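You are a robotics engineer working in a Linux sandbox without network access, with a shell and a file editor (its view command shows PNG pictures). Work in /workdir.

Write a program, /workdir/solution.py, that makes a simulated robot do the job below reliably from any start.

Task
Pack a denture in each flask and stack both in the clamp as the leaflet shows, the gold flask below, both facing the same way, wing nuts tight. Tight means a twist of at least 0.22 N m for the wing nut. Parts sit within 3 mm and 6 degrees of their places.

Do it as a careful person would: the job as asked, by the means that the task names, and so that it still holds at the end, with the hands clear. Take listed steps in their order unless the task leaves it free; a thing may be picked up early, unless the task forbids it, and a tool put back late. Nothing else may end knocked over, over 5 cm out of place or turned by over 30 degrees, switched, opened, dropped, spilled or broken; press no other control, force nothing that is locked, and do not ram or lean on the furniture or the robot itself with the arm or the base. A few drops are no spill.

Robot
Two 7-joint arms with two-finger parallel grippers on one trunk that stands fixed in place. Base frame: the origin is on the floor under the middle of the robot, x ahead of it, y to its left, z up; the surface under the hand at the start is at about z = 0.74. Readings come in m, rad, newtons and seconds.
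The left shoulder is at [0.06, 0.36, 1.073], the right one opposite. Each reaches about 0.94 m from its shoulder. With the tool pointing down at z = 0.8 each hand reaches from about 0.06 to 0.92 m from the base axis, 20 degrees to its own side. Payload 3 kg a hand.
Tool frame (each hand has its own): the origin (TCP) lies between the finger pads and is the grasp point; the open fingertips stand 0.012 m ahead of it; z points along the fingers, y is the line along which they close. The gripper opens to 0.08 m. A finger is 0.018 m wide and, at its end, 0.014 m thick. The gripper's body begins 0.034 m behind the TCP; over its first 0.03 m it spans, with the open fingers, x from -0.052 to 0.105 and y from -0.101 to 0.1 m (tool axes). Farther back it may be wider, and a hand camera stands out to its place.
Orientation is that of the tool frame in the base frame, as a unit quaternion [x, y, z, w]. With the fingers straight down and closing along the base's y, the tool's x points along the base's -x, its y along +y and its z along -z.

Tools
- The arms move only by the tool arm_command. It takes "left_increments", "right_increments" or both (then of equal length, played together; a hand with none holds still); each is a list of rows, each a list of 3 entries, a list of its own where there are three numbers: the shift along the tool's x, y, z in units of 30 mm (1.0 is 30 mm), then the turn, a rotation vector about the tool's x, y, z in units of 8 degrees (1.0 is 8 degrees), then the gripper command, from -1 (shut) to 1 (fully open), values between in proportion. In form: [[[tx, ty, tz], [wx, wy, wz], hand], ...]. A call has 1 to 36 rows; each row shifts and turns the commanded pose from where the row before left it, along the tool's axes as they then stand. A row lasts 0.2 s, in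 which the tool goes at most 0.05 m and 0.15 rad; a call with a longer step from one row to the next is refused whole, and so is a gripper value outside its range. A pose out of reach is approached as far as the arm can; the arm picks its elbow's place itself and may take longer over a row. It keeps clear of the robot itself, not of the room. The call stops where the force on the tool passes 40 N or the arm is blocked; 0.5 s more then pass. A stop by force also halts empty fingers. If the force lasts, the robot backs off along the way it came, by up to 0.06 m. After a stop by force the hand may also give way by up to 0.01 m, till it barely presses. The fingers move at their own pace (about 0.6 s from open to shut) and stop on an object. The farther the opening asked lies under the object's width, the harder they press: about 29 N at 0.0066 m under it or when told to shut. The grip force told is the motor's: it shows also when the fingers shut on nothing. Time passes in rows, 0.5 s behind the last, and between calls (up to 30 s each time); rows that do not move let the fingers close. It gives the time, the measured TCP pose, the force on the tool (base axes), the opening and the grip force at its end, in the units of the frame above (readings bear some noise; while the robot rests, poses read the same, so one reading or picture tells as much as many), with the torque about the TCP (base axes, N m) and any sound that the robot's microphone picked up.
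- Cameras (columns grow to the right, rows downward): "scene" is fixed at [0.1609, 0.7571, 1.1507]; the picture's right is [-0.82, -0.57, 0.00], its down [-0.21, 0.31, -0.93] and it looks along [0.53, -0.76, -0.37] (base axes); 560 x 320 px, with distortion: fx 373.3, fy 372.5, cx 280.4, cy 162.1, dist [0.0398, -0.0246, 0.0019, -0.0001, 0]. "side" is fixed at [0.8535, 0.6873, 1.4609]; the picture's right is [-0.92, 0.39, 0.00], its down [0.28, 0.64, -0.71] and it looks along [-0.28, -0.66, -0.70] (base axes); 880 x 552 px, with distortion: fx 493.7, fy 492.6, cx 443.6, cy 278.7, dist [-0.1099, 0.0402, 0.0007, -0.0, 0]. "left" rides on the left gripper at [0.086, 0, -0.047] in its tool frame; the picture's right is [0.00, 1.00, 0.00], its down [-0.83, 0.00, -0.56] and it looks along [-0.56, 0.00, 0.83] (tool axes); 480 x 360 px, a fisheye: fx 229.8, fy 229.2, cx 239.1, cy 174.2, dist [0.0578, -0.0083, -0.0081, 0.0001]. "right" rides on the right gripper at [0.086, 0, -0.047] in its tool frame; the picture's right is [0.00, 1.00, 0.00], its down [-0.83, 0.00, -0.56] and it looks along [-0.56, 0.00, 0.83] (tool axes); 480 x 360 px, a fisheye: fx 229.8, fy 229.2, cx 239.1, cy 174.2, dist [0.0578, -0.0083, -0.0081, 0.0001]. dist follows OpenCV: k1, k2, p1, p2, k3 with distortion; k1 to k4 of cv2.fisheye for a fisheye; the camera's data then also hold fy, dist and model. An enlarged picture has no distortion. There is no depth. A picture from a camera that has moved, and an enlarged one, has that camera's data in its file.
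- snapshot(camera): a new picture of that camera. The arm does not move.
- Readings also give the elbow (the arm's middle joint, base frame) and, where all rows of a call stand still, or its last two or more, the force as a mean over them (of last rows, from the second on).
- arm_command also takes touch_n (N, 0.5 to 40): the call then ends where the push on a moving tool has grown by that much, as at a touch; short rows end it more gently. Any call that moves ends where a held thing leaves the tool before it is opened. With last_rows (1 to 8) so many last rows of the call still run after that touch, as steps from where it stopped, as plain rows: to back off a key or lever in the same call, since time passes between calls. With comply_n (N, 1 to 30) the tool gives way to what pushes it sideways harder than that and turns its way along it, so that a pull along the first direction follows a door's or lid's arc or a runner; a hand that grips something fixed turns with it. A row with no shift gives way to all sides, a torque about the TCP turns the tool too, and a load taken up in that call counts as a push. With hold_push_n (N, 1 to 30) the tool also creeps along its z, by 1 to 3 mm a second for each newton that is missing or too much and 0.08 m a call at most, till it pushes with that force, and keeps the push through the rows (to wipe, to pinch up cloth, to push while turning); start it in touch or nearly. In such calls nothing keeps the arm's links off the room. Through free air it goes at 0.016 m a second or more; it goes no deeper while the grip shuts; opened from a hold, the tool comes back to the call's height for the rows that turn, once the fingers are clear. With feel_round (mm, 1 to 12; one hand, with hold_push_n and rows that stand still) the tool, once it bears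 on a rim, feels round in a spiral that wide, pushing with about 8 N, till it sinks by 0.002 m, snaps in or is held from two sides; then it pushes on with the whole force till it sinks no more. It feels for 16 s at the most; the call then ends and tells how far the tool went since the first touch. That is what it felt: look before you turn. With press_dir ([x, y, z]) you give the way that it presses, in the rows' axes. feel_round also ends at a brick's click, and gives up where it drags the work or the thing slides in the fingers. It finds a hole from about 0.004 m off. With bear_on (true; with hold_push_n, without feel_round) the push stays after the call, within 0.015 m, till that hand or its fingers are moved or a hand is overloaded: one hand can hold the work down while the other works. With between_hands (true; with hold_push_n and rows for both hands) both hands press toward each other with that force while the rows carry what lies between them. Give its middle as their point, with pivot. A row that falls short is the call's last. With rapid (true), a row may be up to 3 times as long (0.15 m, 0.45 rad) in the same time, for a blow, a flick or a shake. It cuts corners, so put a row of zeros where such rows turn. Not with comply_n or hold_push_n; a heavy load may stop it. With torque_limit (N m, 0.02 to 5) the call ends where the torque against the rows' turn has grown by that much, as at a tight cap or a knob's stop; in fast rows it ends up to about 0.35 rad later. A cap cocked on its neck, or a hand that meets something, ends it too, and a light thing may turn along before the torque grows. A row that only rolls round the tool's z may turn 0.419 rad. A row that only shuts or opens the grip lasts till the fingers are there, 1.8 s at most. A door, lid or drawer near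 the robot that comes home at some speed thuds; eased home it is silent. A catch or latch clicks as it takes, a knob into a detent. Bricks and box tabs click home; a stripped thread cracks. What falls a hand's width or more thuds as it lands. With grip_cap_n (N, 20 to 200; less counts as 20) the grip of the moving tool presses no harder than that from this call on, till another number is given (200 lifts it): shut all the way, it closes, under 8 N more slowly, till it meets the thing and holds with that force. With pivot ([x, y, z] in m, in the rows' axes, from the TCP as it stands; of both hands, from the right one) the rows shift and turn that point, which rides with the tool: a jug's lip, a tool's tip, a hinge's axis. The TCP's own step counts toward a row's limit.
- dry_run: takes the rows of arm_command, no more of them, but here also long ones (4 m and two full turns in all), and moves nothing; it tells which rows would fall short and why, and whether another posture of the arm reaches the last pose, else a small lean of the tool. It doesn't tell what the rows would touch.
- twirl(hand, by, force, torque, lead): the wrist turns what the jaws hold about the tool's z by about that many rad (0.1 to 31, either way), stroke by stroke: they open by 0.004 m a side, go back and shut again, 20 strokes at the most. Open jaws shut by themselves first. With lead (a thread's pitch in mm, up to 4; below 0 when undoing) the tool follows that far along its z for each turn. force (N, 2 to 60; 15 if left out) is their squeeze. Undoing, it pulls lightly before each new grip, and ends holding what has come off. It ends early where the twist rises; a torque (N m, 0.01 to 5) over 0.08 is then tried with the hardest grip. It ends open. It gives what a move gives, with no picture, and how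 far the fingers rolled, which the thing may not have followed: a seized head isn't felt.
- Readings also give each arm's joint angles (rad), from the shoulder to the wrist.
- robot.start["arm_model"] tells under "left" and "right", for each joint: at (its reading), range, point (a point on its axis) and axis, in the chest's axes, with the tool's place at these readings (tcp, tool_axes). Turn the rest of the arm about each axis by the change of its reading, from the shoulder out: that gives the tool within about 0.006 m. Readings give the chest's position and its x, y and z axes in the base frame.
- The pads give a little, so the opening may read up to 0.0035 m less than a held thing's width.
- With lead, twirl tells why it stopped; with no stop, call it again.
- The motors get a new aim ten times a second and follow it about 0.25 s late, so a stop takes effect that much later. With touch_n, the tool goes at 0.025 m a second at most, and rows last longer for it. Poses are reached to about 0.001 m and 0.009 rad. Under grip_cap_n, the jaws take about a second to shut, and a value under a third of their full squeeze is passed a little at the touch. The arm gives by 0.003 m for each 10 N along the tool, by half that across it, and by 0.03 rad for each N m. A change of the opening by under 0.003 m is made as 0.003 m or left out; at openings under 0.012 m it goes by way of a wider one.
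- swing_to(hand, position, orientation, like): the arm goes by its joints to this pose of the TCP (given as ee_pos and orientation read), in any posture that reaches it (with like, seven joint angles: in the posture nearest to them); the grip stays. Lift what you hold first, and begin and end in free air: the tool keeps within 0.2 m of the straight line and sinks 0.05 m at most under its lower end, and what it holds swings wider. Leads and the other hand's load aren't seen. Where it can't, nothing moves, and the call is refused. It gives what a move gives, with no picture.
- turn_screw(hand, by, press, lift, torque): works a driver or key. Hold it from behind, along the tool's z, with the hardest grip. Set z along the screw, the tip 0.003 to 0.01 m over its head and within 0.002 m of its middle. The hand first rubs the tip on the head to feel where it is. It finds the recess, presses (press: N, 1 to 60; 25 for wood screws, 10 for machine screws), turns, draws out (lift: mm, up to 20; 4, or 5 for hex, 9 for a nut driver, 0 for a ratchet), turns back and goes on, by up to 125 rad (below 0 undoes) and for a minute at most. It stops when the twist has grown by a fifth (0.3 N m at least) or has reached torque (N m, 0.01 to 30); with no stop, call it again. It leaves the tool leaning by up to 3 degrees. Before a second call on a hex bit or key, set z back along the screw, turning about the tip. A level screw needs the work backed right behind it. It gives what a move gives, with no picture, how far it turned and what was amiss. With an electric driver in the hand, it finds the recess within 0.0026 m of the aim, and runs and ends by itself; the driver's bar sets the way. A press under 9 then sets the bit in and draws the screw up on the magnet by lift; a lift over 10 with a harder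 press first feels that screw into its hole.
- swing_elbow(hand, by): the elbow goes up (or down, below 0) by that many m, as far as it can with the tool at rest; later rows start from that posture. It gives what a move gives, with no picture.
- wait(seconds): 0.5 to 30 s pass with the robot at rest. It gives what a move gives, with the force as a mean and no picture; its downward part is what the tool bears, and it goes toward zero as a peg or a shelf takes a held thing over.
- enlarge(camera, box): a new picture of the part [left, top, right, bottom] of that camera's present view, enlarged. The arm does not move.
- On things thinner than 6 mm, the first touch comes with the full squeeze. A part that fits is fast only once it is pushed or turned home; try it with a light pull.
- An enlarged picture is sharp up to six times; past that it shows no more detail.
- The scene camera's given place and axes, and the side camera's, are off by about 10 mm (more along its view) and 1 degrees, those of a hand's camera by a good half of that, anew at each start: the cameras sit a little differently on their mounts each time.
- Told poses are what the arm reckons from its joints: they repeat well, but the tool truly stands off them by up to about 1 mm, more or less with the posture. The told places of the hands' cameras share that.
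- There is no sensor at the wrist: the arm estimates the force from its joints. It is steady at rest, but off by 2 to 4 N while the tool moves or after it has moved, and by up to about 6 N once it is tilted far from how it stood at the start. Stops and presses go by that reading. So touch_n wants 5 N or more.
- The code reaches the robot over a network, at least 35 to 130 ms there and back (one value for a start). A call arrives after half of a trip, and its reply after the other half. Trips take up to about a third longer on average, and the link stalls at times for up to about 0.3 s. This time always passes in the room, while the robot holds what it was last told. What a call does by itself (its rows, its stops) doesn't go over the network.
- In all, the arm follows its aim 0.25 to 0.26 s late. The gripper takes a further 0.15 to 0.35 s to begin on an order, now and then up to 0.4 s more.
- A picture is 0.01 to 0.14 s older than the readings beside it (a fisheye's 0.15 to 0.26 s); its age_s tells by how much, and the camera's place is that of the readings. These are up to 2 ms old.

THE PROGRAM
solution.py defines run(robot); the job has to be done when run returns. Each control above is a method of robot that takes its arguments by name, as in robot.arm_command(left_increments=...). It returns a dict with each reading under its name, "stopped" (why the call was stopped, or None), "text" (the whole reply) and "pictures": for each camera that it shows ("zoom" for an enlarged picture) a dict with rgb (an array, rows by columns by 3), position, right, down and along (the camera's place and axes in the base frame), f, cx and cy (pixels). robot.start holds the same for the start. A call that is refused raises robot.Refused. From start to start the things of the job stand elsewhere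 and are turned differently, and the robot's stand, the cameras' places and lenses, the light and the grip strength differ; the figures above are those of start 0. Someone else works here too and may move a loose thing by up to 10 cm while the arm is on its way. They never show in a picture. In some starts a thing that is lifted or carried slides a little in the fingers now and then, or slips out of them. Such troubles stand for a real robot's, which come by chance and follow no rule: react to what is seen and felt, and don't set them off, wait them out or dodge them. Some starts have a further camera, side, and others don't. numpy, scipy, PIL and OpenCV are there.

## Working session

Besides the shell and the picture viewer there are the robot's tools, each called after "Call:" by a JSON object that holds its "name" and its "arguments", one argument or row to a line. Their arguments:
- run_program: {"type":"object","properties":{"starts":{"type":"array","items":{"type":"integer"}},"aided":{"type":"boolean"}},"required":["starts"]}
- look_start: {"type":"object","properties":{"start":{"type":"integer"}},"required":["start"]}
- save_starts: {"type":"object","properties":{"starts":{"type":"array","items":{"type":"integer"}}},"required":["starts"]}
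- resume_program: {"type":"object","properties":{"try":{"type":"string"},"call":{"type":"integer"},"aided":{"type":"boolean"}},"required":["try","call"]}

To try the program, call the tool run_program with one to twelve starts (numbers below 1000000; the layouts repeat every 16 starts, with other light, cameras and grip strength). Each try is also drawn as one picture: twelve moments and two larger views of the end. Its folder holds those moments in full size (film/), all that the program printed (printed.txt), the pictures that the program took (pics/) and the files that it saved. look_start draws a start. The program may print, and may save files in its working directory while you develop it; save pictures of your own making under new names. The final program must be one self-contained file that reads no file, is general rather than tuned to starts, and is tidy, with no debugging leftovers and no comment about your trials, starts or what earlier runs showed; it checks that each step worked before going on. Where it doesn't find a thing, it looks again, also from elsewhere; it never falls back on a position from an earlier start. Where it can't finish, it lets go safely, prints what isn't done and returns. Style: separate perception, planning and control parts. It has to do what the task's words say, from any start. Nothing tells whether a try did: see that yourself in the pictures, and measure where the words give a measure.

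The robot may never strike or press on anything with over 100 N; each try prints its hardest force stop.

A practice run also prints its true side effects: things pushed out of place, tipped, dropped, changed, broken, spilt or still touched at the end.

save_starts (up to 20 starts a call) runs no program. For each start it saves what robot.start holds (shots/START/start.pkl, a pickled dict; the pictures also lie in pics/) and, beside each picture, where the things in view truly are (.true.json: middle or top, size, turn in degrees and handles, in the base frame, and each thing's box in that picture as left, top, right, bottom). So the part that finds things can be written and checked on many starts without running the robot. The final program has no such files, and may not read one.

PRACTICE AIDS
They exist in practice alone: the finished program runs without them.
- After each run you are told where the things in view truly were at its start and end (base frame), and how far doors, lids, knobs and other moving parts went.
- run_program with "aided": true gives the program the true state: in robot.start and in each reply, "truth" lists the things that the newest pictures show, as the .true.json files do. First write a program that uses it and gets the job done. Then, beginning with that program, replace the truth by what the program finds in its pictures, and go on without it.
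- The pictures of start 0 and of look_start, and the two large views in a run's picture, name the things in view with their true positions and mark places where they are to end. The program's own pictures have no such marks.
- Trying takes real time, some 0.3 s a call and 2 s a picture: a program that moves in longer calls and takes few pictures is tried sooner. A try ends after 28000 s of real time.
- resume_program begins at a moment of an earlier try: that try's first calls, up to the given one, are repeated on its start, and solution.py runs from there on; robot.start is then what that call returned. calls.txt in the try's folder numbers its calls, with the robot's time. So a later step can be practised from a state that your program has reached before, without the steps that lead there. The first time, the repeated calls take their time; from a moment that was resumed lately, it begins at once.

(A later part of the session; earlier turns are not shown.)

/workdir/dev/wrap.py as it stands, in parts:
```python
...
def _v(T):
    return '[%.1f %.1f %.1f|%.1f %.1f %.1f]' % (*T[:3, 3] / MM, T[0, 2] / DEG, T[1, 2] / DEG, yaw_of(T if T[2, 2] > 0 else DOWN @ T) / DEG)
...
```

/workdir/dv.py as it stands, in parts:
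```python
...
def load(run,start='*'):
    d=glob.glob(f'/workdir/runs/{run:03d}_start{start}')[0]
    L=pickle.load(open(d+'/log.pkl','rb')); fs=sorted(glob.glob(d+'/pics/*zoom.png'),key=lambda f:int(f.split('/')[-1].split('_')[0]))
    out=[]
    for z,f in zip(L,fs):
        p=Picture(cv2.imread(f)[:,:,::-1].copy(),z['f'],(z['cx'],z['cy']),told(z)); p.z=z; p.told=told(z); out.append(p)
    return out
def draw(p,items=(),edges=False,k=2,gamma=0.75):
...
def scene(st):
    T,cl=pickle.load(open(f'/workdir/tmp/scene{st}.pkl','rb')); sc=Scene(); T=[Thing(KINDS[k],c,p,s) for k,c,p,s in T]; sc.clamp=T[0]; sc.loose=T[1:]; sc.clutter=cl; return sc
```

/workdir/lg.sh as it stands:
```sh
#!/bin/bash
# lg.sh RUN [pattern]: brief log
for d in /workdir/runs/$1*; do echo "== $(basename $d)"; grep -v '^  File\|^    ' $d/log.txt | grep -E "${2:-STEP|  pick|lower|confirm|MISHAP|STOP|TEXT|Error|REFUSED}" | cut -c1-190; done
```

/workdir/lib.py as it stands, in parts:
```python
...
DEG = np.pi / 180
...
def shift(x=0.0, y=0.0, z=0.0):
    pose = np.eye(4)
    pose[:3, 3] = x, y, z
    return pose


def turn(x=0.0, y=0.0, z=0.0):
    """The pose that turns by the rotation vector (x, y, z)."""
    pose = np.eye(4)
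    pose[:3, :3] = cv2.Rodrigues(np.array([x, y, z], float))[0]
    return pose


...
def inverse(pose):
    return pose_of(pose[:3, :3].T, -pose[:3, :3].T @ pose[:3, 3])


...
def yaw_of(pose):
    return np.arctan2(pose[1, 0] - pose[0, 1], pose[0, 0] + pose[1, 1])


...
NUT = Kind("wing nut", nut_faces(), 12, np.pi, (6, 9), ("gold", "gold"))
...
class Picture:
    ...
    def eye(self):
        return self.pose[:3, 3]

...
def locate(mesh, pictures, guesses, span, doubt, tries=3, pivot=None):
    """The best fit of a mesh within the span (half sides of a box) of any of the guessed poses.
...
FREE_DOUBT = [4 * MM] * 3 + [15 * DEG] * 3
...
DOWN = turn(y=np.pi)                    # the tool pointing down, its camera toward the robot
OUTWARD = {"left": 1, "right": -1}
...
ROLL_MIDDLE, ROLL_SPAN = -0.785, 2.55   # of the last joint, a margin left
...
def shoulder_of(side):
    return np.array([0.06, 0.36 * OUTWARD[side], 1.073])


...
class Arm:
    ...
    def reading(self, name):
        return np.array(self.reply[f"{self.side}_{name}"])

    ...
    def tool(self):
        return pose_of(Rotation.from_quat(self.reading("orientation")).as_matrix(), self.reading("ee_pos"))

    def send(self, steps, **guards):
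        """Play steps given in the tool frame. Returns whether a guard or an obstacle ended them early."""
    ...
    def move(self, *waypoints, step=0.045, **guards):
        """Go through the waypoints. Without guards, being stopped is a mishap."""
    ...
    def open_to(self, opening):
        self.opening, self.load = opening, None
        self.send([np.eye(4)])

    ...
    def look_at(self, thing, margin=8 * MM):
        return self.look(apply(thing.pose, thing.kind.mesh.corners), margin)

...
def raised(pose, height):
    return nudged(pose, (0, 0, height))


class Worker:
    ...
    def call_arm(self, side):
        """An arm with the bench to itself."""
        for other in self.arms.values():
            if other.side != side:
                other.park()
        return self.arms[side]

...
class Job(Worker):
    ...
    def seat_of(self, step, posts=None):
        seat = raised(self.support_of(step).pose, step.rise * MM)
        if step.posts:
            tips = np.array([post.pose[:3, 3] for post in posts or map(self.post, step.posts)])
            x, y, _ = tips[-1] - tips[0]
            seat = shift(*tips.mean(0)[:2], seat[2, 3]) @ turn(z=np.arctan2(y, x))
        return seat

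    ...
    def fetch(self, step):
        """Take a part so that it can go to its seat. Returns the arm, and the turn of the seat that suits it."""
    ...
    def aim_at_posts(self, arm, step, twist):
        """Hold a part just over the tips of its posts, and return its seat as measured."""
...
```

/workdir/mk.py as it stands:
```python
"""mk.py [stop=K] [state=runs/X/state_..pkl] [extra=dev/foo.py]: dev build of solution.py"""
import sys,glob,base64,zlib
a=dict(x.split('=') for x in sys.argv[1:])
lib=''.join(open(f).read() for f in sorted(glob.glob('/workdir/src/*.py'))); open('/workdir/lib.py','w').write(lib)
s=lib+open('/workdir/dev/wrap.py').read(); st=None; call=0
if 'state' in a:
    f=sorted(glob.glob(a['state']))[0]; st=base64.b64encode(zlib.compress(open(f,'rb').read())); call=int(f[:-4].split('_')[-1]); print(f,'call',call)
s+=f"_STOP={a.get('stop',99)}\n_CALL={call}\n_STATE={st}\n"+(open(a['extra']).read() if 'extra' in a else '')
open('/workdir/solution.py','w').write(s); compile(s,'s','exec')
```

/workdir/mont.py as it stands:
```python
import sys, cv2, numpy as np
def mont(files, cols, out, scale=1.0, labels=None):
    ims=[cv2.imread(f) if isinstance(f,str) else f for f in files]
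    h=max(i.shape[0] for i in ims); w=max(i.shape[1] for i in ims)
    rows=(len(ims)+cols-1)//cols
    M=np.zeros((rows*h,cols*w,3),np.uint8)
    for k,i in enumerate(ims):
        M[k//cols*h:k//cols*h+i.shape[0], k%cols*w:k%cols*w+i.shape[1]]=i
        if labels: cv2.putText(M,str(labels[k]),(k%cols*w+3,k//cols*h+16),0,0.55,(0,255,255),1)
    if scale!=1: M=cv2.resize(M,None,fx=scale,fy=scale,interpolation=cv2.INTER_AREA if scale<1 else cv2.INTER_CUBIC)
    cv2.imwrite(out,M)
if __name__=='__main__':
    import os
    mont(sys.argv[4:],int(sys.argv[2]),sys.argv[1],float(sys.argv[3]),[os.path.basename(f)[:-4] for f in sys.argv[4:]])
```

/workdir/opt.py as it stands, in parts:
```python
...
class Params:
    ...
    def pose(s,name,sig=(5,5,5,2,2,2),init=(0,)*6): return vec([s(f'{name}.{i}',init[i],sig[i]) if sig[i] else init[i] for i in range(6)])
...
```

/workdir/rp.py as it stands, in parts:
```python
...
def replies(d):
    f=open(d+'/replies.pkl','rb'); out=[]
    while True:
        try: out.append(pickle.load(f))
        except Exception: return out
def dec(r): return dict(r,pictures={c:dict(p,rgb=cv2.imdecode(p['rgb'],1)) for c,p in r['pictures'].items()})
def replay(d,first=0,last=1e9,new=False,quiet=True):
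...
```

```bash
cd /workdir && ./lg.sh 017 . | tail -70
```

```text
== 017_start9
STEP 12 pressure bar call 419 t=0 cpu=0
  pick pressure bar [692.8 75.0 740.0|0.0 0.0 93.0] right lean 50 cost 19.5 ((-60, 0, 6), 90) -> [594.8 76.9 890.0|0.0 0.0 89.3]
  #421 pick/track BAR 0.97 [691.7 75.2 739.4|-0.0 0.0 92.9] d[-1.1  0.2 -0.6]
  #423 pick/track BAR 0.93 [692.0 74.3 740.0|-0.0 0.0 93.1] d[ 0.3 -0.8 -0. ]
  #427 open_to 0.0 gap 39.8 N 37 F[ 1.  0. -0.] [695.7 9.5 755.4|-2.4 43.9 86.9]
  #430 check_lo/check_lo BAR 0.91 [30.3 -0.2 60.8|43.8 0.1 180.0] d[0.4 0.  1.1]
  #436 aim_at_p/track POST 0.95 [594.2 14.8 944.8|0.0 -0.0 89.2] d[ 0.2 -0.1 -0.7]
  #436 aim_at_p/track POST 0.92 [595.5 138.9 944.9|0.0 -0.0 86.0] d[ 0.  -0.  -0.6]
  #438 check_lo/check_lo BAR 0.92 [30.4 -0.2 61.6|43.9 0.2 179.9] d[0.1 0.  0.8]
  #442 lower -1.0 F[0.  1.2 5.9]
  #443 open_to 46.0 gap 45.8 N 0 F[2. 1. 2.] [594.3 10.2 905.2|0.6 43.8 90.7]
  #447 fit_part/confirm_ BAR 0.96 [595.0 77.1 889.9|-0.1 1.1 89.4] d[ 0.1  0.2 -0.1]
STEP 13 spring call 447 t=550 cpu=3
  #452 inspect/fit_smal SPRING 0.76 [771.9 352.4 742.7|-0.0 -0.0 13.3] d[ 0.3 -0.4  2.7]
  #452 inspect/fit_smal SPRING 0.73 [771.4 352.1 742.1|-0.5 0.6 -9.5] d[ 7.6  7.1 -8.9]
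  pick spring [771.9 352.4 740.0|0.0 0.0 13.3] left lean 0 cost 0.6 ((0, 0, 17), 45) -> [594.0 14.9 901.8|0.0 0.0 0.0]
  #454 pick/track SPRING 0.97 [771.7 352.5 741.7|-0.0 0.0 14.0] d[-0.2  0.1  1.7]
  #456 pick/track SPRING 0.80 [772.1 352.1 740.5|-0.0 0.0 10.9] d[ 0.4 -0.4  0.5]
  #459 open_to 0.0 gap 16.6 N 37 F[ 1. -1. -3.] [773.0 352.0 760.2|-0.2 -0.2 34.6]
  #462 check_lo/check_lo SPRING 0.69 [0.8 0.2 18.9|0.6 -0.3 45.7] d[ 0.   0.4 -1.3]
  #466 aim_at_p/track POST 0.89 [594.1 15.0 946.4|-0.0 0.0 87.9] d[0.1 0.  0.9]
  #468 check_lo/check_lo SPRING 0.90 [1.8 0.2 18.5|0.2 -0.3 44.9] d[ 1.   0.  -0.4]
  #470 lower 0.9 F[-1.3  3.4  6.7]
  #471 open_to 24.0 gap 23.7 N 0 F[ 0.  1. -2.] [595.1 12.9 921.3|-0.1 -0.1 45.2]
  #475 fit_part/confirm_ SPRING 0.92 [593.7 14.3 902.9|-0.1 0.1 -0.5] d[-0.4 -0.7  1.1]
STEP 14 spring call 475 t=590 cpu=4
  #480 inspect/fit_smal SPRING 0.97 [767.3 0.8 748.7|-0.0 0.0 -1.5] d[-0.1  1.5 -1.1]
  pick spring [767.3 0.8 748.7|-0.0 0.0 -1.5] left lean 10 cost 3.5 ((0, 0, 17), 165) -> [595.5 138.9 901.8|0.0 0.0 -90.0]
  #483 pick/track SPRING 0.95 [766.8 0.3 750.6|-0.0 -0.0 -4.3] d[-0.6 -0.6  1.9]
  #485 pick/track SPRING 0.96 [766.7 0.1 751.0|-0.0 -0.0 -3.1] d[-0.  -0.2  2.2]
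  #489 open_to 0.0 gap 16.8 N 36 F[1. 3. 1.] [767.4 0.8 771.9|-3.4 -9.7 -72.1]
  #492 check_lo/check_lo SPRING 0.94 [-2.7 0.1 20.5|10.3 0.1 -75.1] d[ 0.6 -0.2 -2.5]
  #496 aim_at_p/track POST 0.83 [596.3 139.0 945.5|-0.0 0.0 85.7] d[0.8 0.1 0. ]
  #498 check_lo/check_lo SPRING 0.86 [-2.6 0.0 20.5|10.2 0.2 -76.2] d[ 0. -0.  0.]
  #500 lower 0.9 F[-1.6  3.3  6.7]
  #501 open_to 24.0 gap 23.8 N 0 F[-0.  1. -1.] [597.1 138.3 923.3|-9.6 2.9 14.6]
  #505 fit_part/confirm_ SPRING 0.95 [596.0 138.9 903.0|-0.2 0.0 0.6] d[-0.4 -0.1  1.2]
STEP 15 washer call 505 t=633 cpu=5
  #509 inspect/fit_smal WASHER 0.79 [781.1 133.6 749.6|-0.0 -0.0 -4.9] d[0.1 0.1 1.2]
  #509 inspect/fit_smal WASHER 0.78 [781.2 133.7 749.6|-1.1 -0.5 -5.3] d[-1.8 -0.5  0.5]
  pick washer [781.1 133.6 749.6|-0.0 -0.0 -4.9] left lean 0 cost 1.2 ((0, 0, 3.5), 120) -> [594.0 14.9 923.8|0.0 0.0 0.0]
  #511 pick/track WASHER 0.89 [780.2 133.9 751.2|-0.0 -0.0 -5.6] d[-0.8  0.3  1.6]
  #513 pick/track WASHER 0.92 [780.1 133.8 751.4|-0.1 -0.0 -6.1] d[-0.1 -0.1  1.8]
  #516 open_to 0.0 gap 22.2 N 37 F[0. 0. 3.] [780.9 133.4 762.6|-0.1 -0.1 -24.2]
  #519 check_lo/check_lo WASHER 0.88 [0.9 0.2 11.4|0.1 -0.0 -30.1] d[ 0.4 -0.5 -1.6]
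  #523 aim_at_p/track POST 0.79 [593.9 15.4 946.6|0.0 -0.0 91.9] d[-0.1  0.4  1.1]
  #525 check_lo/check_lo WASHER 0.86 [1.0 0.2 11.4|0.0 -0.1 -29.0] d[ 0.1  0.  -0. ]
  #530 lower 1.1 F[-1.7  1.8  8.9]
  #531 open_to 30.0 gap 30.2 N 0 F[-0. -0.  0.] [594.5 15.8 936.4|-0.1 -0.1 -30.3]
  #535 fit_part/confirm_ WASHER 0.86 [594.0 15.9 924.7|-0.2 -0.3 2.3] d[0.1 0.6 0.9]
STEP 16 washer call 535 t=669 cpu=7
  #539 inspect/fit_smal WASHER 0.75 [763.3 65.5 750.1|0.0 0.0 -0.5] d[ 0.7 -0.   0.3]
  #539 inspect/fit_smal WASHER 0.75 [763.7 65.3 749.3|0.8 0.7 -2.2] d[-1.  -0.9 -1.3]
  pick washer [763.3 65.5 750.1|0.0 0.0 -0.5] left lean 10 cost 2.6 ((0, 0, 3.5), 135) -> [595.5 138.9 923.8|0.0 0.0 0.0]
  #541 pick/track WASHER 0.82 [762.3 65.9 751.5|-0.0 -0.0 0.2] d[-1.   0.4  1.4]
  #543 pick/track WASHER 0.89 [762.3 65.9 751.4|-0.0 -0.0 1.7] d[ 0.  -0.   1.3]
  #547 open_to 0.0 gap 22.1 N 37 F[ 1.  2. -0.] [760.7 64.5 764.2|-6.6 -6.8 -46.7]
  #550 check_lo/check_lo WASHER 0.86 [-4.1 0.1 12.5|9.6 0.2 -44.6] d[ 0.4  0.4 -1.1]
  #554 aim_at_p/track POST 0.86 [595.5 139.7 946.1|-0.0 0.0 87.7] d[0.  0.8 0.6]
  #556 check_lo/check_lo WASHER 0.89 [-4.0 0.1 12.4|9.5 0.1 -45.3] d[ 0.1  0.  -0. ]
  #561 lower 1.1 F[3.1 2.1 1.1]
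  #562 open_to 30.0 gap 30.1 N 0 F[3. 2. 1.] [594.3 138.2 937.8|-6.9 -6.7 -44.8]
  #566 fit_part/confirm_ WASHER 0.90 [595.7 139.8 924.3|-0.2 -0.2 0.1] d[0.2 0.1 0.5]
STEP 17 wing nut call 566 t=704 cpu=8
```

```bash
cd /workdir; cat > dev/x.py <<'EOF'
def _resume(job):
    step=job.steps[17]; arm,twist=job.fetch(step); nut=arm.load.thing
    seat=job.seat_of(step)
    x,y,_=seat[:3,3]-shoulder_of(arm.side); mid=np.arctan2(y,x)+OUTWARD[arm.side]*ROLL_MIDDLE
    twist=turn(z=mid+np.pi/2-yaw_of(seat@inverse(arm.load.pose)@DOWN))
    seat=job.aim_at_posts(arm,step,twist)
    def say(t): print(t,_v(arm.tool),'gap %.1f'%(arm.gap*1000),np.round(arm.reading('force'),1),arm.reading('ft_torque'),'j7',arm.reading('joint angles')[6],arm.reply['stopped'],arm.reply['time'])
    arm.move(raised(arm.tool,-.012),step=.002,touch_n=7); say('touch'); print(arm.reply['text'])
    lp=arm.load.pose; arm.load=None
    for k in range(34):
        st=arm.send([turn(z=np.pi/12)]*12,hold_push_n=4,torque_limit=0.5); say('turn%d'%k)
        if k==0 or st: print(arm.reply['text'][:600])
        nut.pose=arm.tool@lp
        arm.open_to(.046)
        if k in(0,1,5) or st: locate(NUT.mesh,[arm.look_at(nut,.02)],[nut.pose],[.003]*3,FREE_DOUBT)
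        if st: break
        arm.send([turn(z=-np.pi/8)]*8); arm.open_to(0)
    job.call_arm('right' if arm.side=='left' else 'left')
    arm.robot.snapshot(camera='scene')
EOF
python mk.py 'state=runs/017_start9/state_17*' extra=dev/x.py
```

```text
runs/017_start9/state_17_566.pkl call 566
```

Call:
{"name": "resume_program", "arguments": {
  "try": "017_start9",
  "call": 566
}}

```text
start 9: the program ran to its end; ended at 1044 s after 165 calls; force stops 0; side effects: fl washer0 is still touched; picture: runs/018_start9/film.png
truly, at the start (base frame, m): flask clamp middle [0.595, 0.078, 0.843], turned -91.0 degrees; gold flask bottom middle [0.483, 0.24, 0.756], turned -116.0 degrees; knock-out disc middle [0.787, 0.412, 0.747], turned -174.0 degrees; plaster mould middle [0.431, 0.37, 0.754], turned -158.0 degrees; upper denture middle [0.724, 0.206, 0.748], turned -2.0 degrees; gold flask top middle [0.609, 0.233, 0.758], turned -102.0 degrees; gold flask lid middle [0.656, 0.36, 0.749], turned -91.0 degrees; silver flask bottom middle [0.562, -0.088, 0.756], turned -83.0 degrees; knock-out disc middle [0.746, -0.233, 0.747], turned 91.0 degrees; plaster mould middle [0.505, -0.207, 0.754], turned 87.0 degrees; upper denture middle [0.43, 0.028, 0.748], turned 106.0 degrees; silver flask top middle [0.676, -0.083, 0.758], turned -97.0 degrees; silver flask lid middle [0.615, -0.212, 0.749], turned 104.0 degrees; pressure bar middle [0.692, 0.075, 0.746], turned -87.0 degrees; red spring middle [0.771, 0.353, 0.751], turned 69.0 degrees; thick washer middle [0.78, 0.134, 0.753], turned -44.0 degrees
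truly, at the end (base frame, m): flask clamp middle [0.594, 0.077, 0.843], turned -90.0 degrees; gold flask bottom middle [0.594, 0.077, 0.77], turned 90.0 degrees; gold flask top middle [0.594, 0.076, 0.799], turned 90.0 degrees; gold flask lid middle [0.594, 0.076, 0.82], turned 90.0 degrees; silver flask bottom middle [0.595, 0.076, 0.838], turned 90.0 degrees; silver flask top middle [0.594, 0.076, 0.867], turned 90.0 degrees; silver flask lid middle [0.594, 0.077, 0.888], turned 90.0 degrees; pressure bar middle [0.594, 0.077, 0.896], turned -90.0 degrees; red spring middle [0.593, 0.015, 0.913], turned 39.0 degrees; thick washer middle [0.361, 0.39, 1.064], turned -36.0 degrees; red spring middle [0.594, 0.138, 0.913], turned 123.0 degrees; thick washer middle [0.594, 0.138, 0.927], turned -21.0 degrees; wing nut middle [0.361, 0.39, 1.078], turned 1.0 degrees; wing nut middle [0.794, -0.115, 0.75], turned -156.0 degrees; blue upper cast middle [0.554, 0.505, 0.761], turned -90.0 degrees; orange mounting plate middle [0.555, 0.605, 0.755], turned -90.0 degrees
  #729 open_to 0.0 gap 22.7 N 37 F[1. 3. 2.] [594.5 14.5 923.1|0.7 -0.2 -12.1]
```

```bash
cd /workdir && ./lg.sh 018 . | grep -v open_to | tail -90
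```

```text
== 018_start9
  #570 inspect/fit_smal NUT 0.77 [438.3 117.7 739.4|-0.0 0.0 53.8] d[ 0.2  0.3 -0.6]
  #570 inspect/fit_smal NUT 0.77 [438.3 117.7 739.4|-0.2 0.2 53.7] d[-3.  -1.6 -1.3]
  pick wing nut [438.3 117.7 740.0|0.0 0.0 53.8] left lean 0 cost 0.9 ((0, 0, 5), 90) -> [594.0 14.9 930.8|0.0 0.0 0.0]
  #572 pick/track NUT 0.84 [437.4 118.0 740.0|-0.0 -0.0 52.2] d[-0.9  0.3 -0. ]
  #574 pick/track NUT 0.78 [437.0 117.9 740.6|0.0 -0.0 52.6] d[-0.3 -0.2  0.6]
  #581 check_lo/check_lo NUT 0.72 [0.4 0.2 12.9|-0.6 -0.7 0.2] d[ 0.2  0.8 -0.6]
  #585 aim_at_p/track POST 0.81 [593.8 15.4 945.6|-0.0 -0.0 93.0] d[-0.3  0.4  0.1]
  #587 check_lo/check_lo NUT 0.70 [0.1 0.1 13.0|-0.3 -0.2 0.7] d[-0.3 -0.2  0.1]
touch [593.8 15.4 951.4|0.5 0.0 -11.6] gap 15.7 [-0.7  1.8 -0.3] [-0.11 -0.13 -0.02] j7 0.403 stopped in row 7 (left hand): the force on the tool changed by as much as was asked; the command
time: 734.6
left_ee_pos: [0.5938, 0.0154, 0.9514]
left_orientation: [-0.101, 0.995, 0.0, 0.004]
left_force: [-0.7, 1.8, -0.3]
left_ft_torque: [-0.11, -0.13, -0.02]
left_finger_gap: 0.0157
left_grip_force: 37.0
left_joint angles: [-1.716, -0.623, 2.164, 1.836, 0.604, 1.005, 0.403]
left_elbow: [0.1599, 0.15, 1.3029]
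right_ee_pos: [0.3613, -0.3906, 1.0613]
right_orientation: [-0.001, 1.0, 0.001, 0.002]
right_force: [0.9, 0.7, -1.3]
right_ft_torque: [0.18, 0.15, -0.07]
right_finger_gap: 0.0798
right_grip_force: 0.0
right_joint angles: [-0.202, -0.803, 0.094, 2.8, 0.077, 1.143, -0.171]
right_elbow: [-0.105, -0.3181, 1.351]
left joints allow a turn about the tool's z of: [4.189, -1.92]
chest position: [-0.0, -0.0001, 1.073]
chest axes: [[1.0, 0.0, 0.0], [0.0, 1.0, 0.0], [0.0, 0.0, 1.0]]
stopped in row 7 (left hand): the force on the tool changed by as much as was asked; the commanded pose now lies on the row's line, as far along as the tool got
turn0 [593.8 15.3 950.9|0.6 -0.1 168.1] gap 15.7 [-0.2  1.9  5. ] [-0.09  0.2  -0.12] j7 -2.555 None 737.7
time: 737.7
left_ee_pos: [0.5938, 0.0153, 0.9509]
left_orientation: [0.995, 0.104, 0.005, 0.001]
left_force: [-0.2, 1.9, 5.0]
left_ft_torque: [-0.09, 0.2, -0.12]
left_finger_gap: 0.0157
left_grip_force: 36.6
left_joint angles: [-2.035, -0.454, 2.555, 1.859, 0.305, 0.911, -2.555]
left_elbow: [0.1911, 0.2009, 1.327]
right_ee_pos: [0.3611, -0.3906, 1.0614]
right_orientation: [-0.001, 1.0, 0.001, 0.002]
right_force: [0.8, 0.7, -1.2]
right_ft_torque: [0.17, 0.13, -0.08]
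right_finger_gap: 0.0798
right_grip_force: 0.1
right_joint angles: [-0.202, -0.805, 0.093, 2.8, 0.077, 1.143, -0.171]
right_elbow:
  #593 run/_resume NUT 0.86 [591.9 14.8 936.7|1.2 0.4 -166.8] d[-2.1 -0.5 -1.2]
turn1 [593.6 15.2 947.5|0.6 -0.1 168.2] gap 15.8 [-0.2  1.9  2.3] [ 0.07  0.04 -0.02] j7 -2.621 None 746.6
  #598 run/_resume NUT 0.86 [591.5 14.7 936.1|1.3 0.2 -166.7] d[-2.4 -0.5  1.6]
turn2 [593.6 15.4 944.6|0.5 -0.1 168.1] gap 16.0 [-2.2  4.   2.9] [-0.14  0.04 -0.09] j7 -2.655 None 755.8
turn3 [593.8 15.4 942.4|0.2 0.0 168.3] gap 16.2 [-0.9  1.6  4.9] [-0.1   0.   -0.03] j7 -2.681 None 764.7
turn4 [593.4 14.9 940.3|0.4 -0.1 168.1] gap 22.6 [-3.6 -0.6  2.4] [-0.05  0.03 -0.07] j7 -2.693 None 774.2
turn5 [593.3 14.5 937.9|0.6 0.1 168.4] gap 22.6 [-0.9  1.7  5. ] [ 0.11  0.22 -0.05] j7 -2.709 None 783.0
  #615 run/_resume NUT 0.23 [588.9 11.0 925.3|1.3 1.9 -166.3] d[-4.7 -3.4  0.4]
turn6 [593.7 14.8 935.6|0.6 0.1 168.1] gap 23.0 [-1.5  2.   3.8] [-0.04  0.08 -0.19] j7 -2.719 None 792.0
turn7 [593.5 14.9 932.3|0.4 -0.1 168.6] gap 22.7 [-4.5  1.6  6.7] [ 0.    0.03 -0.03] j7 -2.737 None 800.9
turn8 [593.9 14.7 930.0|0.3 -0.2 168.2] gap 22.6 [0.  2.1 2.9] [-0.05  0.1  -0.15] j7 -2.74 None 809.6
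turn9 [593.7 14.7 926.9|0.3 0.0 168.6] gap 22.2 [-2.1  1.7  4.9] [-0.11  0.1  -0.02] j7 -2.747 None 818.5
turn10 [593.7 14.5 924.9|0.5 0.0 168.2] gap 22.4 [-0.1  1.6  5.1] [-0.2   0.11 -0.02] j7 -2.747 None 827.3
turn11 [594.4 14.6 922.3|0.3 -0.2 168.3] gap 22.7 [0.2 1.9 4.4] [-0.07  0.22 -0.05] j7 -2.754 None 836.0
turn12 [593.9 14.5 920.3|0.2 0.0 168.1] gap 22.7 [1.  1.5 1.9] [-0.11  0.24 -0.15] j7 -2.749 None 844.9
turn13 [593.4 14.2 918.6|0.5 0.0 168.0] gap 16.6 [-2.5  1.3  6.5] [-0.05  0.14 -0.04] j7 -2.751 None 853.8
turn14 [592.8 14.3 918.6|0.1 0.2 167.6] gap 16.6 [-6.4  1.5  4.8] [-0.01  0.09 -0.06] j7 -2.742 None 866.1
turn15 [593.8 14.1 918.8|0.2 -0.1 168.0] gap 16.6 [-1.7 -0.3  3.7] [-0.13 -0.04 -0.06] j7 -2.751 None 875.0
turn16 [594.0 14.5 919.0|0.4 0.2 167.8] gap 22.9 [-1.2 -0.6  2.1] [-0.16  0.03 -0.06] j7 -2.745 None 883.6
turn17 [593.7 14.0 919.3|0.5 -0.1 168.2] gap 22.9 [-3.1  0.5  3.9] [ 0.14  0.35 -0.04] j7 -2.752 None 892.9
turn18 [593.5 14.1 919.6|0.3 0.0 168.2] gap 22.7 [-1.  -0.2  2.5] [-0.13  0.08 -0.12] j7 -2.752 None 902.0
turn19 [593.8 14.4 919.8|0.3 0.1 168.0] gap 22.7 [-2.8  1.2  2.1] [-0.18 -0.12 -0.03] j7 -2.749 None 911.0
turn20 [593.9 14.0 920.0|0.3 0.0 168.0] gap 22.7 [-2.4  2.1  4.8] [0.08 0.32 0.04] j7 -2.747 None 919.7
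turn21 [593.1 14.1 920.6|0.5 -0.1 168.0] gap 22.7 [-1.7  1.8  5.2] [-0.15  0.13  0.  ] j7 -2.749 None 929.1
turn22 [593.8 14.1 920.7|0.7 -0.0 168.2] gap 22.7 [0.8 0.9 4.5] [-0.15  0.23 -0.09] j7 -2.751 None 937.8
turn23 [593.5 14.2 921.2|0.5 -0.1 167.9] gap 22.7 [-2.2 -0.8  2.6] [ 0.   -0.04  0.03] j7 -2.747 None 946.5
turn24 [593.9 14.1 921.5|0.4 -0.1 168.1] gap 22.7 [0.1 0.2 4.6] [-0.13  0.15 -0.16] j7 -2.749 None 955.5
turn25 [593.2 14.1 921.8|0.2 0.0 168.1] gap 22.7 [-2.3  2.4  3.9] [-0.2   0.19 -0.04] j7 -2.749 None 964.2
turn26 [593.6 14.1 922.0|0.3 0.1 168.1] gap 22.7 [-1.7  2.2  5.9] [-0.12  0.06 -0.04] j7 -2.745 None 973.0
turn27 [593.1 13.9 922.5|0.3 0.0 168.0] gap 22.7 [-4.2  1.9  6.7] [-0.15 -0.05 -0.06] j7 -2.744 None 981.7
turn28 [593.2 14.1 923.1|0.4 0.2 168.2] gap 22.7 [-1.9  0.7  5.5] [0.09 0.22 0.  ] j7 -2.745 None 990.8
turn29 [593.8 14.1 923.2|0.2 -0.1 167.8] gap 22.7 [-1.2 -0.1  4.4] [ 0.    0.22 -0.11] j7 -2.744 None 999.6
turn30 [593.6 14.2 923.5|0.5 -0.1 168.3] gap 22.7 [ 1.1 -0.6  4. ] [-0.09  0.14 -0.09] j7 -2.751 None 1008.1
turn31 [593.1 14.0 923.2|0.2 0.0 168.0] gap 22.7 [-5.9  2.3  4.7] [-0.09 -0.09 -0.06] j7 -2.745 None 1017.1
turn32 [594.0 14.0 923.1|0.3 0.1 168.1] gap 22.7 [-0.6  3.1  4.2] [-0.28  0.19 -0.09] j7 -2.742 None 1026.0
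turn33 [593.9 14.1 923.2|0.3 -0.2 167.8] gap 22.7 [-3.5  2.5  5.7] [-0.12 -0.03 -0.15] j7 -2.744 None 1034.7
```

```bash
cd /workdir && OMP_NUM_THREADS=1 python -c "
from rp import *
from dv import draw
L=replay('018_start9',586)[1]
ims=[draw(l[3][-1],[(l[2],l[-1].pose)],k=1) for l in L]
mont(ims,4,'tmp/m.png',.9)
last=None
for d in ('012_start9','013_start9','014_start9','016_start9','017_start9','018_start9'):
  for n,name,kw,r in replies('runs/'+d):
    if 'left_joint angles' in r:
      q=np.array([r[s+'_joint angles'][2] for s in ('left','right')])
      if last is None or abs(q-last).max()>.45: print(n,np.round(r['left_joint angles'][:3],1),np.round(r['right_joint angles'][:3],1),end='|'); last=q
print()
for n,name,kw,r in replies('runs/018_start9')[-3:]: print(n,name,r['stopped'],[l for l in r['text'].split('\n') if not l.startswith(('left_','right_','chest'))])
"
```

```text
Traceback (most recent call last):
  File "<string>", line 6, in <module>
    mont(ims,4,'tmp/m.png',.9)
    ~~~~^^^^^^^^^^^^^^^^^^^^^^
  File "/workdir/mont.py", line 4, in mont
    h=max(i.shape[0] for i in ims); w=max(i.shape[1] for i in ims)
ValueError: max() iterable argument is empty
```

View /workdir/tmp/m.png

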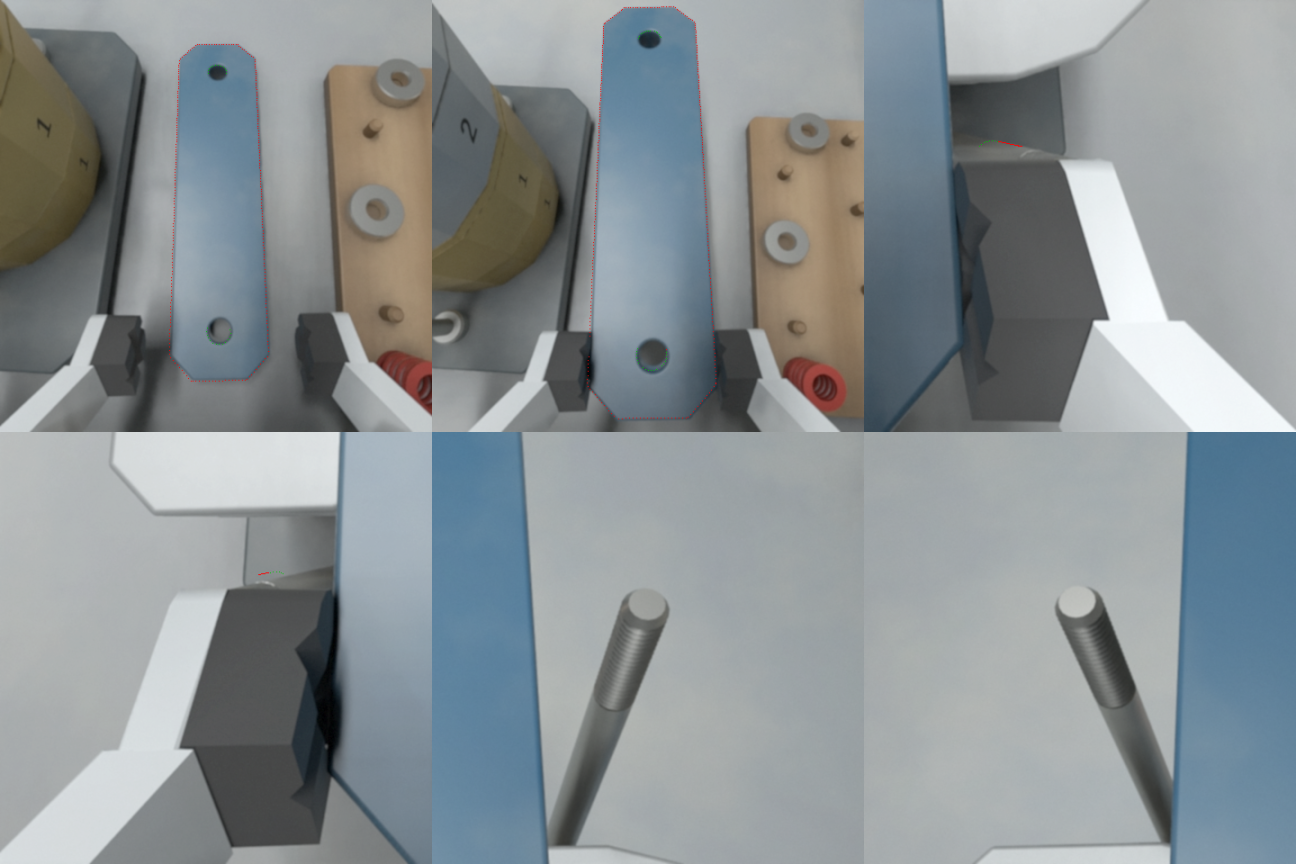

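```bash
cd /workdir; OMP_NUM_THREADS=1 python -c "
from rp import *
R=replies('runs/018_start9')
mont([dec(r)['pictures']['zoom']['rgb'][...,::-1] for n,name,_,r in R if n>586 and name=='enlarge'],4,'tmp/m.png',.9)
last=None
for d in ('012_start9','013_start9','014_start9','016_start9','017_start9','018_start9'):
  for n,name,kw,r in replies('runs/'+d):
    if 'left_joint angles' in r:
      q=np.array([r[s+'_joint angles'][2] for s in ('left','right')])
      if last is None or abs(q-last).max()>.45: print(n,np.round(r['left_joint angles'][:3],1),np.round(r['right_joint angles'][:3],1),end='|'); last=q
print()
for n,name,kw,r in R[-3:]: print(n,name,r['stopped'],[l for l in r['text'].split('\n') if not l.startswith(('left_','right_','chest'))])
"
```

```text
0 [ 0.1 -0.3  0.1] [0.1 0.1 0. ]|109 [-0.2  0.2  0.7] [-0.1 -0.8  0. ]|96 [-0.1 -0.8  0. ] [-0.  -0.2  0.1]|98 [-0.2  0.2  0.5] [-0.1 -0.8  0. ]|257 [-0.4 -0.8  0.3] [-0.   0.3  0.5]|347 [-0.3  0.1  0.7] [-0.4 -0.8  0.3]|335 [-0.4 -0.8  0.3] [0.2 0.6 0.6]|347 [-0.4  0.1  0.8] [-0.4 -0.8  0.3]|571 [-1.3 -0.5  1.9] [-0.2 -0.8  0.1]|591 [-2.  -0.5  2.6] [-0.2 -0.8  0.1]|594 [-1.6 -0.8  2. ] [-0.2 -0.8  0.1]|730 [-0.9 -1.   0.7] [-0.2 -0.8  0.1]|
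729 arm_command None ['time: 1040.4', "left joints allow a turn about the tool's z of: [4.189, -1.92]"]
730 arm_command None ['time: 1043.4', "left joints allow a turn about the tool's z of: [4.538, -3.142]"]
731 snapshot None ['taken']
```

View /workdir/tmp/m.png

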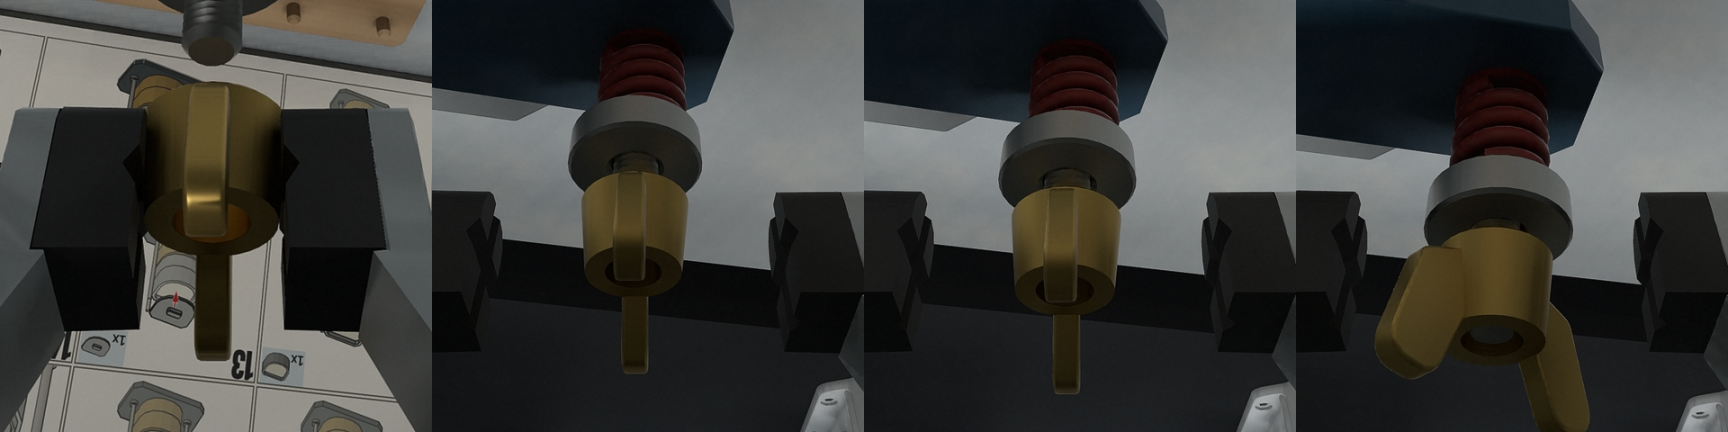

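```bash
cd /workdir && cat > dev/x.py <<'EOF'
def _resume(job):
  for step in job.steps[17:]:
    arm,twist=job.fetch(step); nut=arm.load.thing
    seat=job.seat_of(step)
    x,y,_=seat[:3,3]-shoulder_of(arm.side); mid=np.arctan2(y,x)+OUTWARD[arm.side]*ROLL_MIDDLE
    twist=turn(z=mid+np.pi/2-yaw_of(seat@inverse(arm.load.pose)@DOWN))
    seat=job.aim_at_posts(arm,step,twist)
    def say(t): print(t,_v(arm.tool),'gap %.1f'%(arm.gap*1000),np.round(arm.reading('force')),arm.reading('ft_torque')[2],(arm.reply['stopped'] or '')[:80],[l for l in arm.reply['text'].split('\n') if not l.startswith(('left','right','chest','time','stopped'))])
    arm.move(raised(arm.tool,-.014),step=.002,touch_n=7); say('touch')
    lp=arm.load.pose; arm.load=None; job.scene.loose.remove(nut); job.scene.stack.append(nut)
    def see(): nut.pose=arm.tool@lp; locate(NUT.mesh,[arm.look_at(nut,.02)],[nut.pose@turn(z=a*DEG) for a in range(-90,90,10)],[.003]*3,FREE_DOUBT)
    if step.posts==(0,):
      n=0
      for k in range(26):
        st=arm.send([turn(z=np.pi/12)@shift(z=.000625/12)]*12,torque_limit=0.5); say('turn%d'%k)
        if st: arm.reply=arm.robot.wait(seconds=1); say('wait'); n+=1
        arm.open_to(.046)
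        if k%4==0 or st: see()
        if n==2: break
        arm.send([turn(z=-np.pi/8)]*8*(not st)+[np.eye(4)]); arm.open_to(0)
    else:
      for k in range(3):
        arm.reply=arm.robot.twirl(hand=arm.side,by=[4,31,31][k],torque=0.35,lead=1.25); say('twirl'); see()
    arm.open_to(.05); arm.move(raised(arm.tool,.05))
EOF
python mk.py 'state=runs/017_start9/state_17*' extra=dev/x.py
```

```text
runs/017_start9/state_17_566.pkl call 566
```

Call:
{"name": "resume_program", "arguments": {
  "try": "017_start9",
  "call": 566
}}

```text
start 9: the program ran to its end; ended at 1030 s after 125 calls; force stops 0; side effects: none; picture: runs/019_start9/film.png
truly, at the start (base frame, m): flask clamp middle [0.595, 0.078, 0.843], turned -91.0 degrees; gold flask bottom middle [0.483, 0.24, 0.756], turned -116.0 degrees; knock-out disc middle [0.787, 0.412, 0.747], turned -174.0 degrees; plaster mould middle [0.431, 0.37, 0.754], turned -158.0 degrees; upper denture middle [0.724, 0.206, 0.748], turned -2.0 degrees; gold flask top middle [0.609, 0.233, 0.758], turned -102.0 degrees; gold flask lid middle [0.656, 0.36, 0.749], turned -91.0 degrees; silver flask bottom middle [0.562, -0.088, 0.756], turned -83.0 degrees; knock-out disc middle [0.746, -0.233, 0.747], turned 91.0 degrees; plaster mould middle [0.505, -0.207, 0.754], turned 87.0 degrees; upper denture middle [0.43, 0.028, 0.748], turned 106.0 degrees; silver flask top middle [0.676, -0.083, 0.758], turned -97.0 degrees; silver flask lid middle [0.615, -0.212, 0.749], turned 104.0 degrees; pressure bar middle [0.692, 0.075, 0.746], turned -87.0 degrees; red spring middle [0.771, 0.353, 0.751], turned 69.0 degrees; thick washer middle [0.78, 0.134, 0.753], turned -44.0 degrees
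truly, at the end (base frame, m): flask clamp middle [0.594, 0.078, 0.843], turned -90.0 degrees; gold flask bottom middle [0.594, 0.078, 0.77], turned 90.0 degrees; gold flask top middle [0.594, 0.078, 0.799], turned 90.0 degrees; gold flask lid middle [0.594, 0.078, 0.82], turned 90.0 degrees; silver flask bottom middle [0.594, 0.077, 0.838], turned 90.0 degrees; silver flask top middle [0.594, 0.078, 0.867], turned 90.0 degrees; silver flask lid middle [0.594, 0.078, 0.888], turned 90.0 degrees; pressure bar middle [0.594, 0.078, 0.898], turned -90.0 degrees; red spring middle [0.593, 0.015, 0.912], turned 59.0 degrees; thick washer middle [0.594, 0.016, 0.927], turned -38.0 degrees; red spring middle [0.595, 0.14, 0.919], turned 105.0 degrees; thick washer middle [0.594, 0.14, 0.934], turned -54.0 degrees; wing nut middle [0.594, 0.016, 0.94], turned 42.0 degrees; wing nut middle [0.594, 0.14, 0.947], turned 160.0 degrees; parts board middle [0.783, 0.067, 0.75], turned -90.0 degrees; blue upper cast middle [0.554, 0.505, 0.761], turned -90.0 degrees
  #690 open_to 50.0 gap 49.6 N 0 F[ 1.  1. -1.] [593.9 139.2 946.8|0.9 0.8 61.6]
```

```bash
cd /workdir && ./lg.sh 019 'turn|touch|twirl|wait|_resume|Error|MISH' | grep -v STOP; grep twirl runs/019*/log.txt | cut -c190-; python -c "
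from rp import *
R=replies('runs/019_start9'); import re
N=[int(x) for x in re.findall(r'#(\d+) _resume/see',open('runs/019_start9/log.txt').read())]
mont([dec(r)['pictures']['zoom']['rgb'][...,::-1] for n,name,_,r in R if n in N],5,'tmp/m.png',.65,N)"
```

```text
== 019_start9
touch [592.8 14.9 959.3|-1.6 0.3 -11.7] gap 15.7 [ 1.  1. -0.] 0.01 stopped in row 6 (left hand): the force on the tool changed by as much as was as []
turn0 [592.4 15.2 957.9|-1.6 0.3 167.7] gap 15.7 [ 2.  1. -4.] -0.14  []
  #594 _resume/see NUT 0.85 [591.8 14.8 937.8|1.3 0.4 -167.4] d[ 1.  -0.  -5.7]
turn1 [595.4 15.7 957.5|-1.2 0.1 168.3] gap 13.9 [ 8.  1. -2.] -0.07  []
turn2 [595.1 15.6 956.4|-1.2 0.2 168.6] gap 14.1 [ 8.  2. -1.] 0.04  []
turn3 [595.1 15.3 955.0|-1.1 0.2 168.4] gap 14.2 [ 8.  1. -1.] -0.18  []
turn4 [595.4 15.8 953.6|-1.0 0.1 168.5] gap 14.4 [ 8.  0. -2.] -0.02  []
  #611 _resume/see NUT 0.88 [591.7 14.9 934.8|1.3 0.0 -167.7] d[-2.3 -0.5 -4.6]
turn5 [594.9 15.5 952.9|-0.8 0.4 168.4] gap 14.4 [ 7. -0.  0.] -0.01  []
turn6 [595.5 15.5 951.6|-1.2 0.2 168.5] gap 14.6 [ 7.  2. -2.] -0.06  []
turn7 [594.7 15.4 950.4|-1.2 0.1 168.5] gap 14.7 [9. 0. 1.] 0.01  []
turn8 [595.5 15.4 948.9|-1.3 0.2 168.4] gap 15.0 [ 8. -1. -1.] -0.16  []
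  #628 _resume/see NUT 0.88 [591.6 14.6 932.5|0.9 0.4 -168.2] d[-2.4 -0.5 -2.2]
turn9 [594.7 15.3 947.9|-0.9 0.3 168.5] gap 15.0 [ 8.  2. -2.] -0.04  []
turn10 [595.2 15.5 947.0|-1.1 0.4 168.5] gap 15.2 [ 7.  2. -4.] -0.11  []
turn11 [595.2 15.5 945.8|-0.9 0.1 168.4] gap 15.4 [ 7.  2. -2.] 0.09  []
turn12 [594.9 15.3 944.2|-0.8 0.4 168.4] gap 15.7 [ 7.  2. -1.] -0.04  []
  #645 _resume/see NUT 0.78 [590.5 14.1 929.6|1.5 0.9 -167.8] d[-3.  -0.8 -0.4]
turn13 [593.6 15.3 944.2|-0.8 0.2 143.9] gap 15.7 [-0.  0. -3.] -0.19 stopped in row 11 (left hand): the torque grew by the amount asked; the commande []
wait [593.6 15.3 944.2|-0.8 0.2 143.5] gap 15.7 [-1. -1. -3.] -0.1  []
  #651 _resume/see NUT 0.76 [591.4 13.7 929.1|1.0 1.2 -110.7] d[-1.  -0.9 -0.8]
turn14 [593.4 15.2 944.3|-0.6 0.2 170.6] gap 15.5 [-1.  2. -2.] -0.24 stopped in row 3 (left hand): the torque grew by the amount asked; the commanded []
wait [593.4 15.2 944.3|-0.6 0.2 170.2] gap 15.5 [-2.  2. -1.] -0.12  []
  #657 _resume/see NUT 0.76 [590.8 14.6 928.9|1.4 0.6 -137.4] d[-1.1 -0.3 -1.1]
touch [595.2 138.9 950.0|1.4 1.7 -178.1] gap 15.8 [ 0.  0. -1.] -0.03 stopped in row 8 (right hand): the force on the tool changed by as much as was a []
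twirl [595.2 139.7 947.9|1.7 1.7 51.2] gap 26.2 [ 1.  1. -1.] 0.01  ['fingers rolled: 3.997', 'strokes: 2']
  #685 _resume/see NUT 0.79 [597.4 137.5 936.1|-1.2 0.4 -49.1] d[ 1.2 -2.3  0.1]
twirl [593.6 138.8 947.2|0.5 1.5 -118.7] gap 18.9 [ 2.  1. -1.] -0.11 the grip shut on nothing ['fingers rolled: 6.458', 'strokes: 3']
  #687 _resume/see NUT 0.72 [593.7 142.1 936.1|-0.8 -1.4 84.5] d[0.7 2.6 0.9]
twirl [593.9 139.2 946.9|0.9 0.8 61.6] gap 26.6 [ 1.  0. -1.] -0.31  ['fingers rolled: 18.675', 'strokes: 5']
  #689 _resume/see NUT 0.76 [595.4 137.9 936.6|-0.9 0.3 -18.4] d[ 0.6 -1.1  1.7]
```

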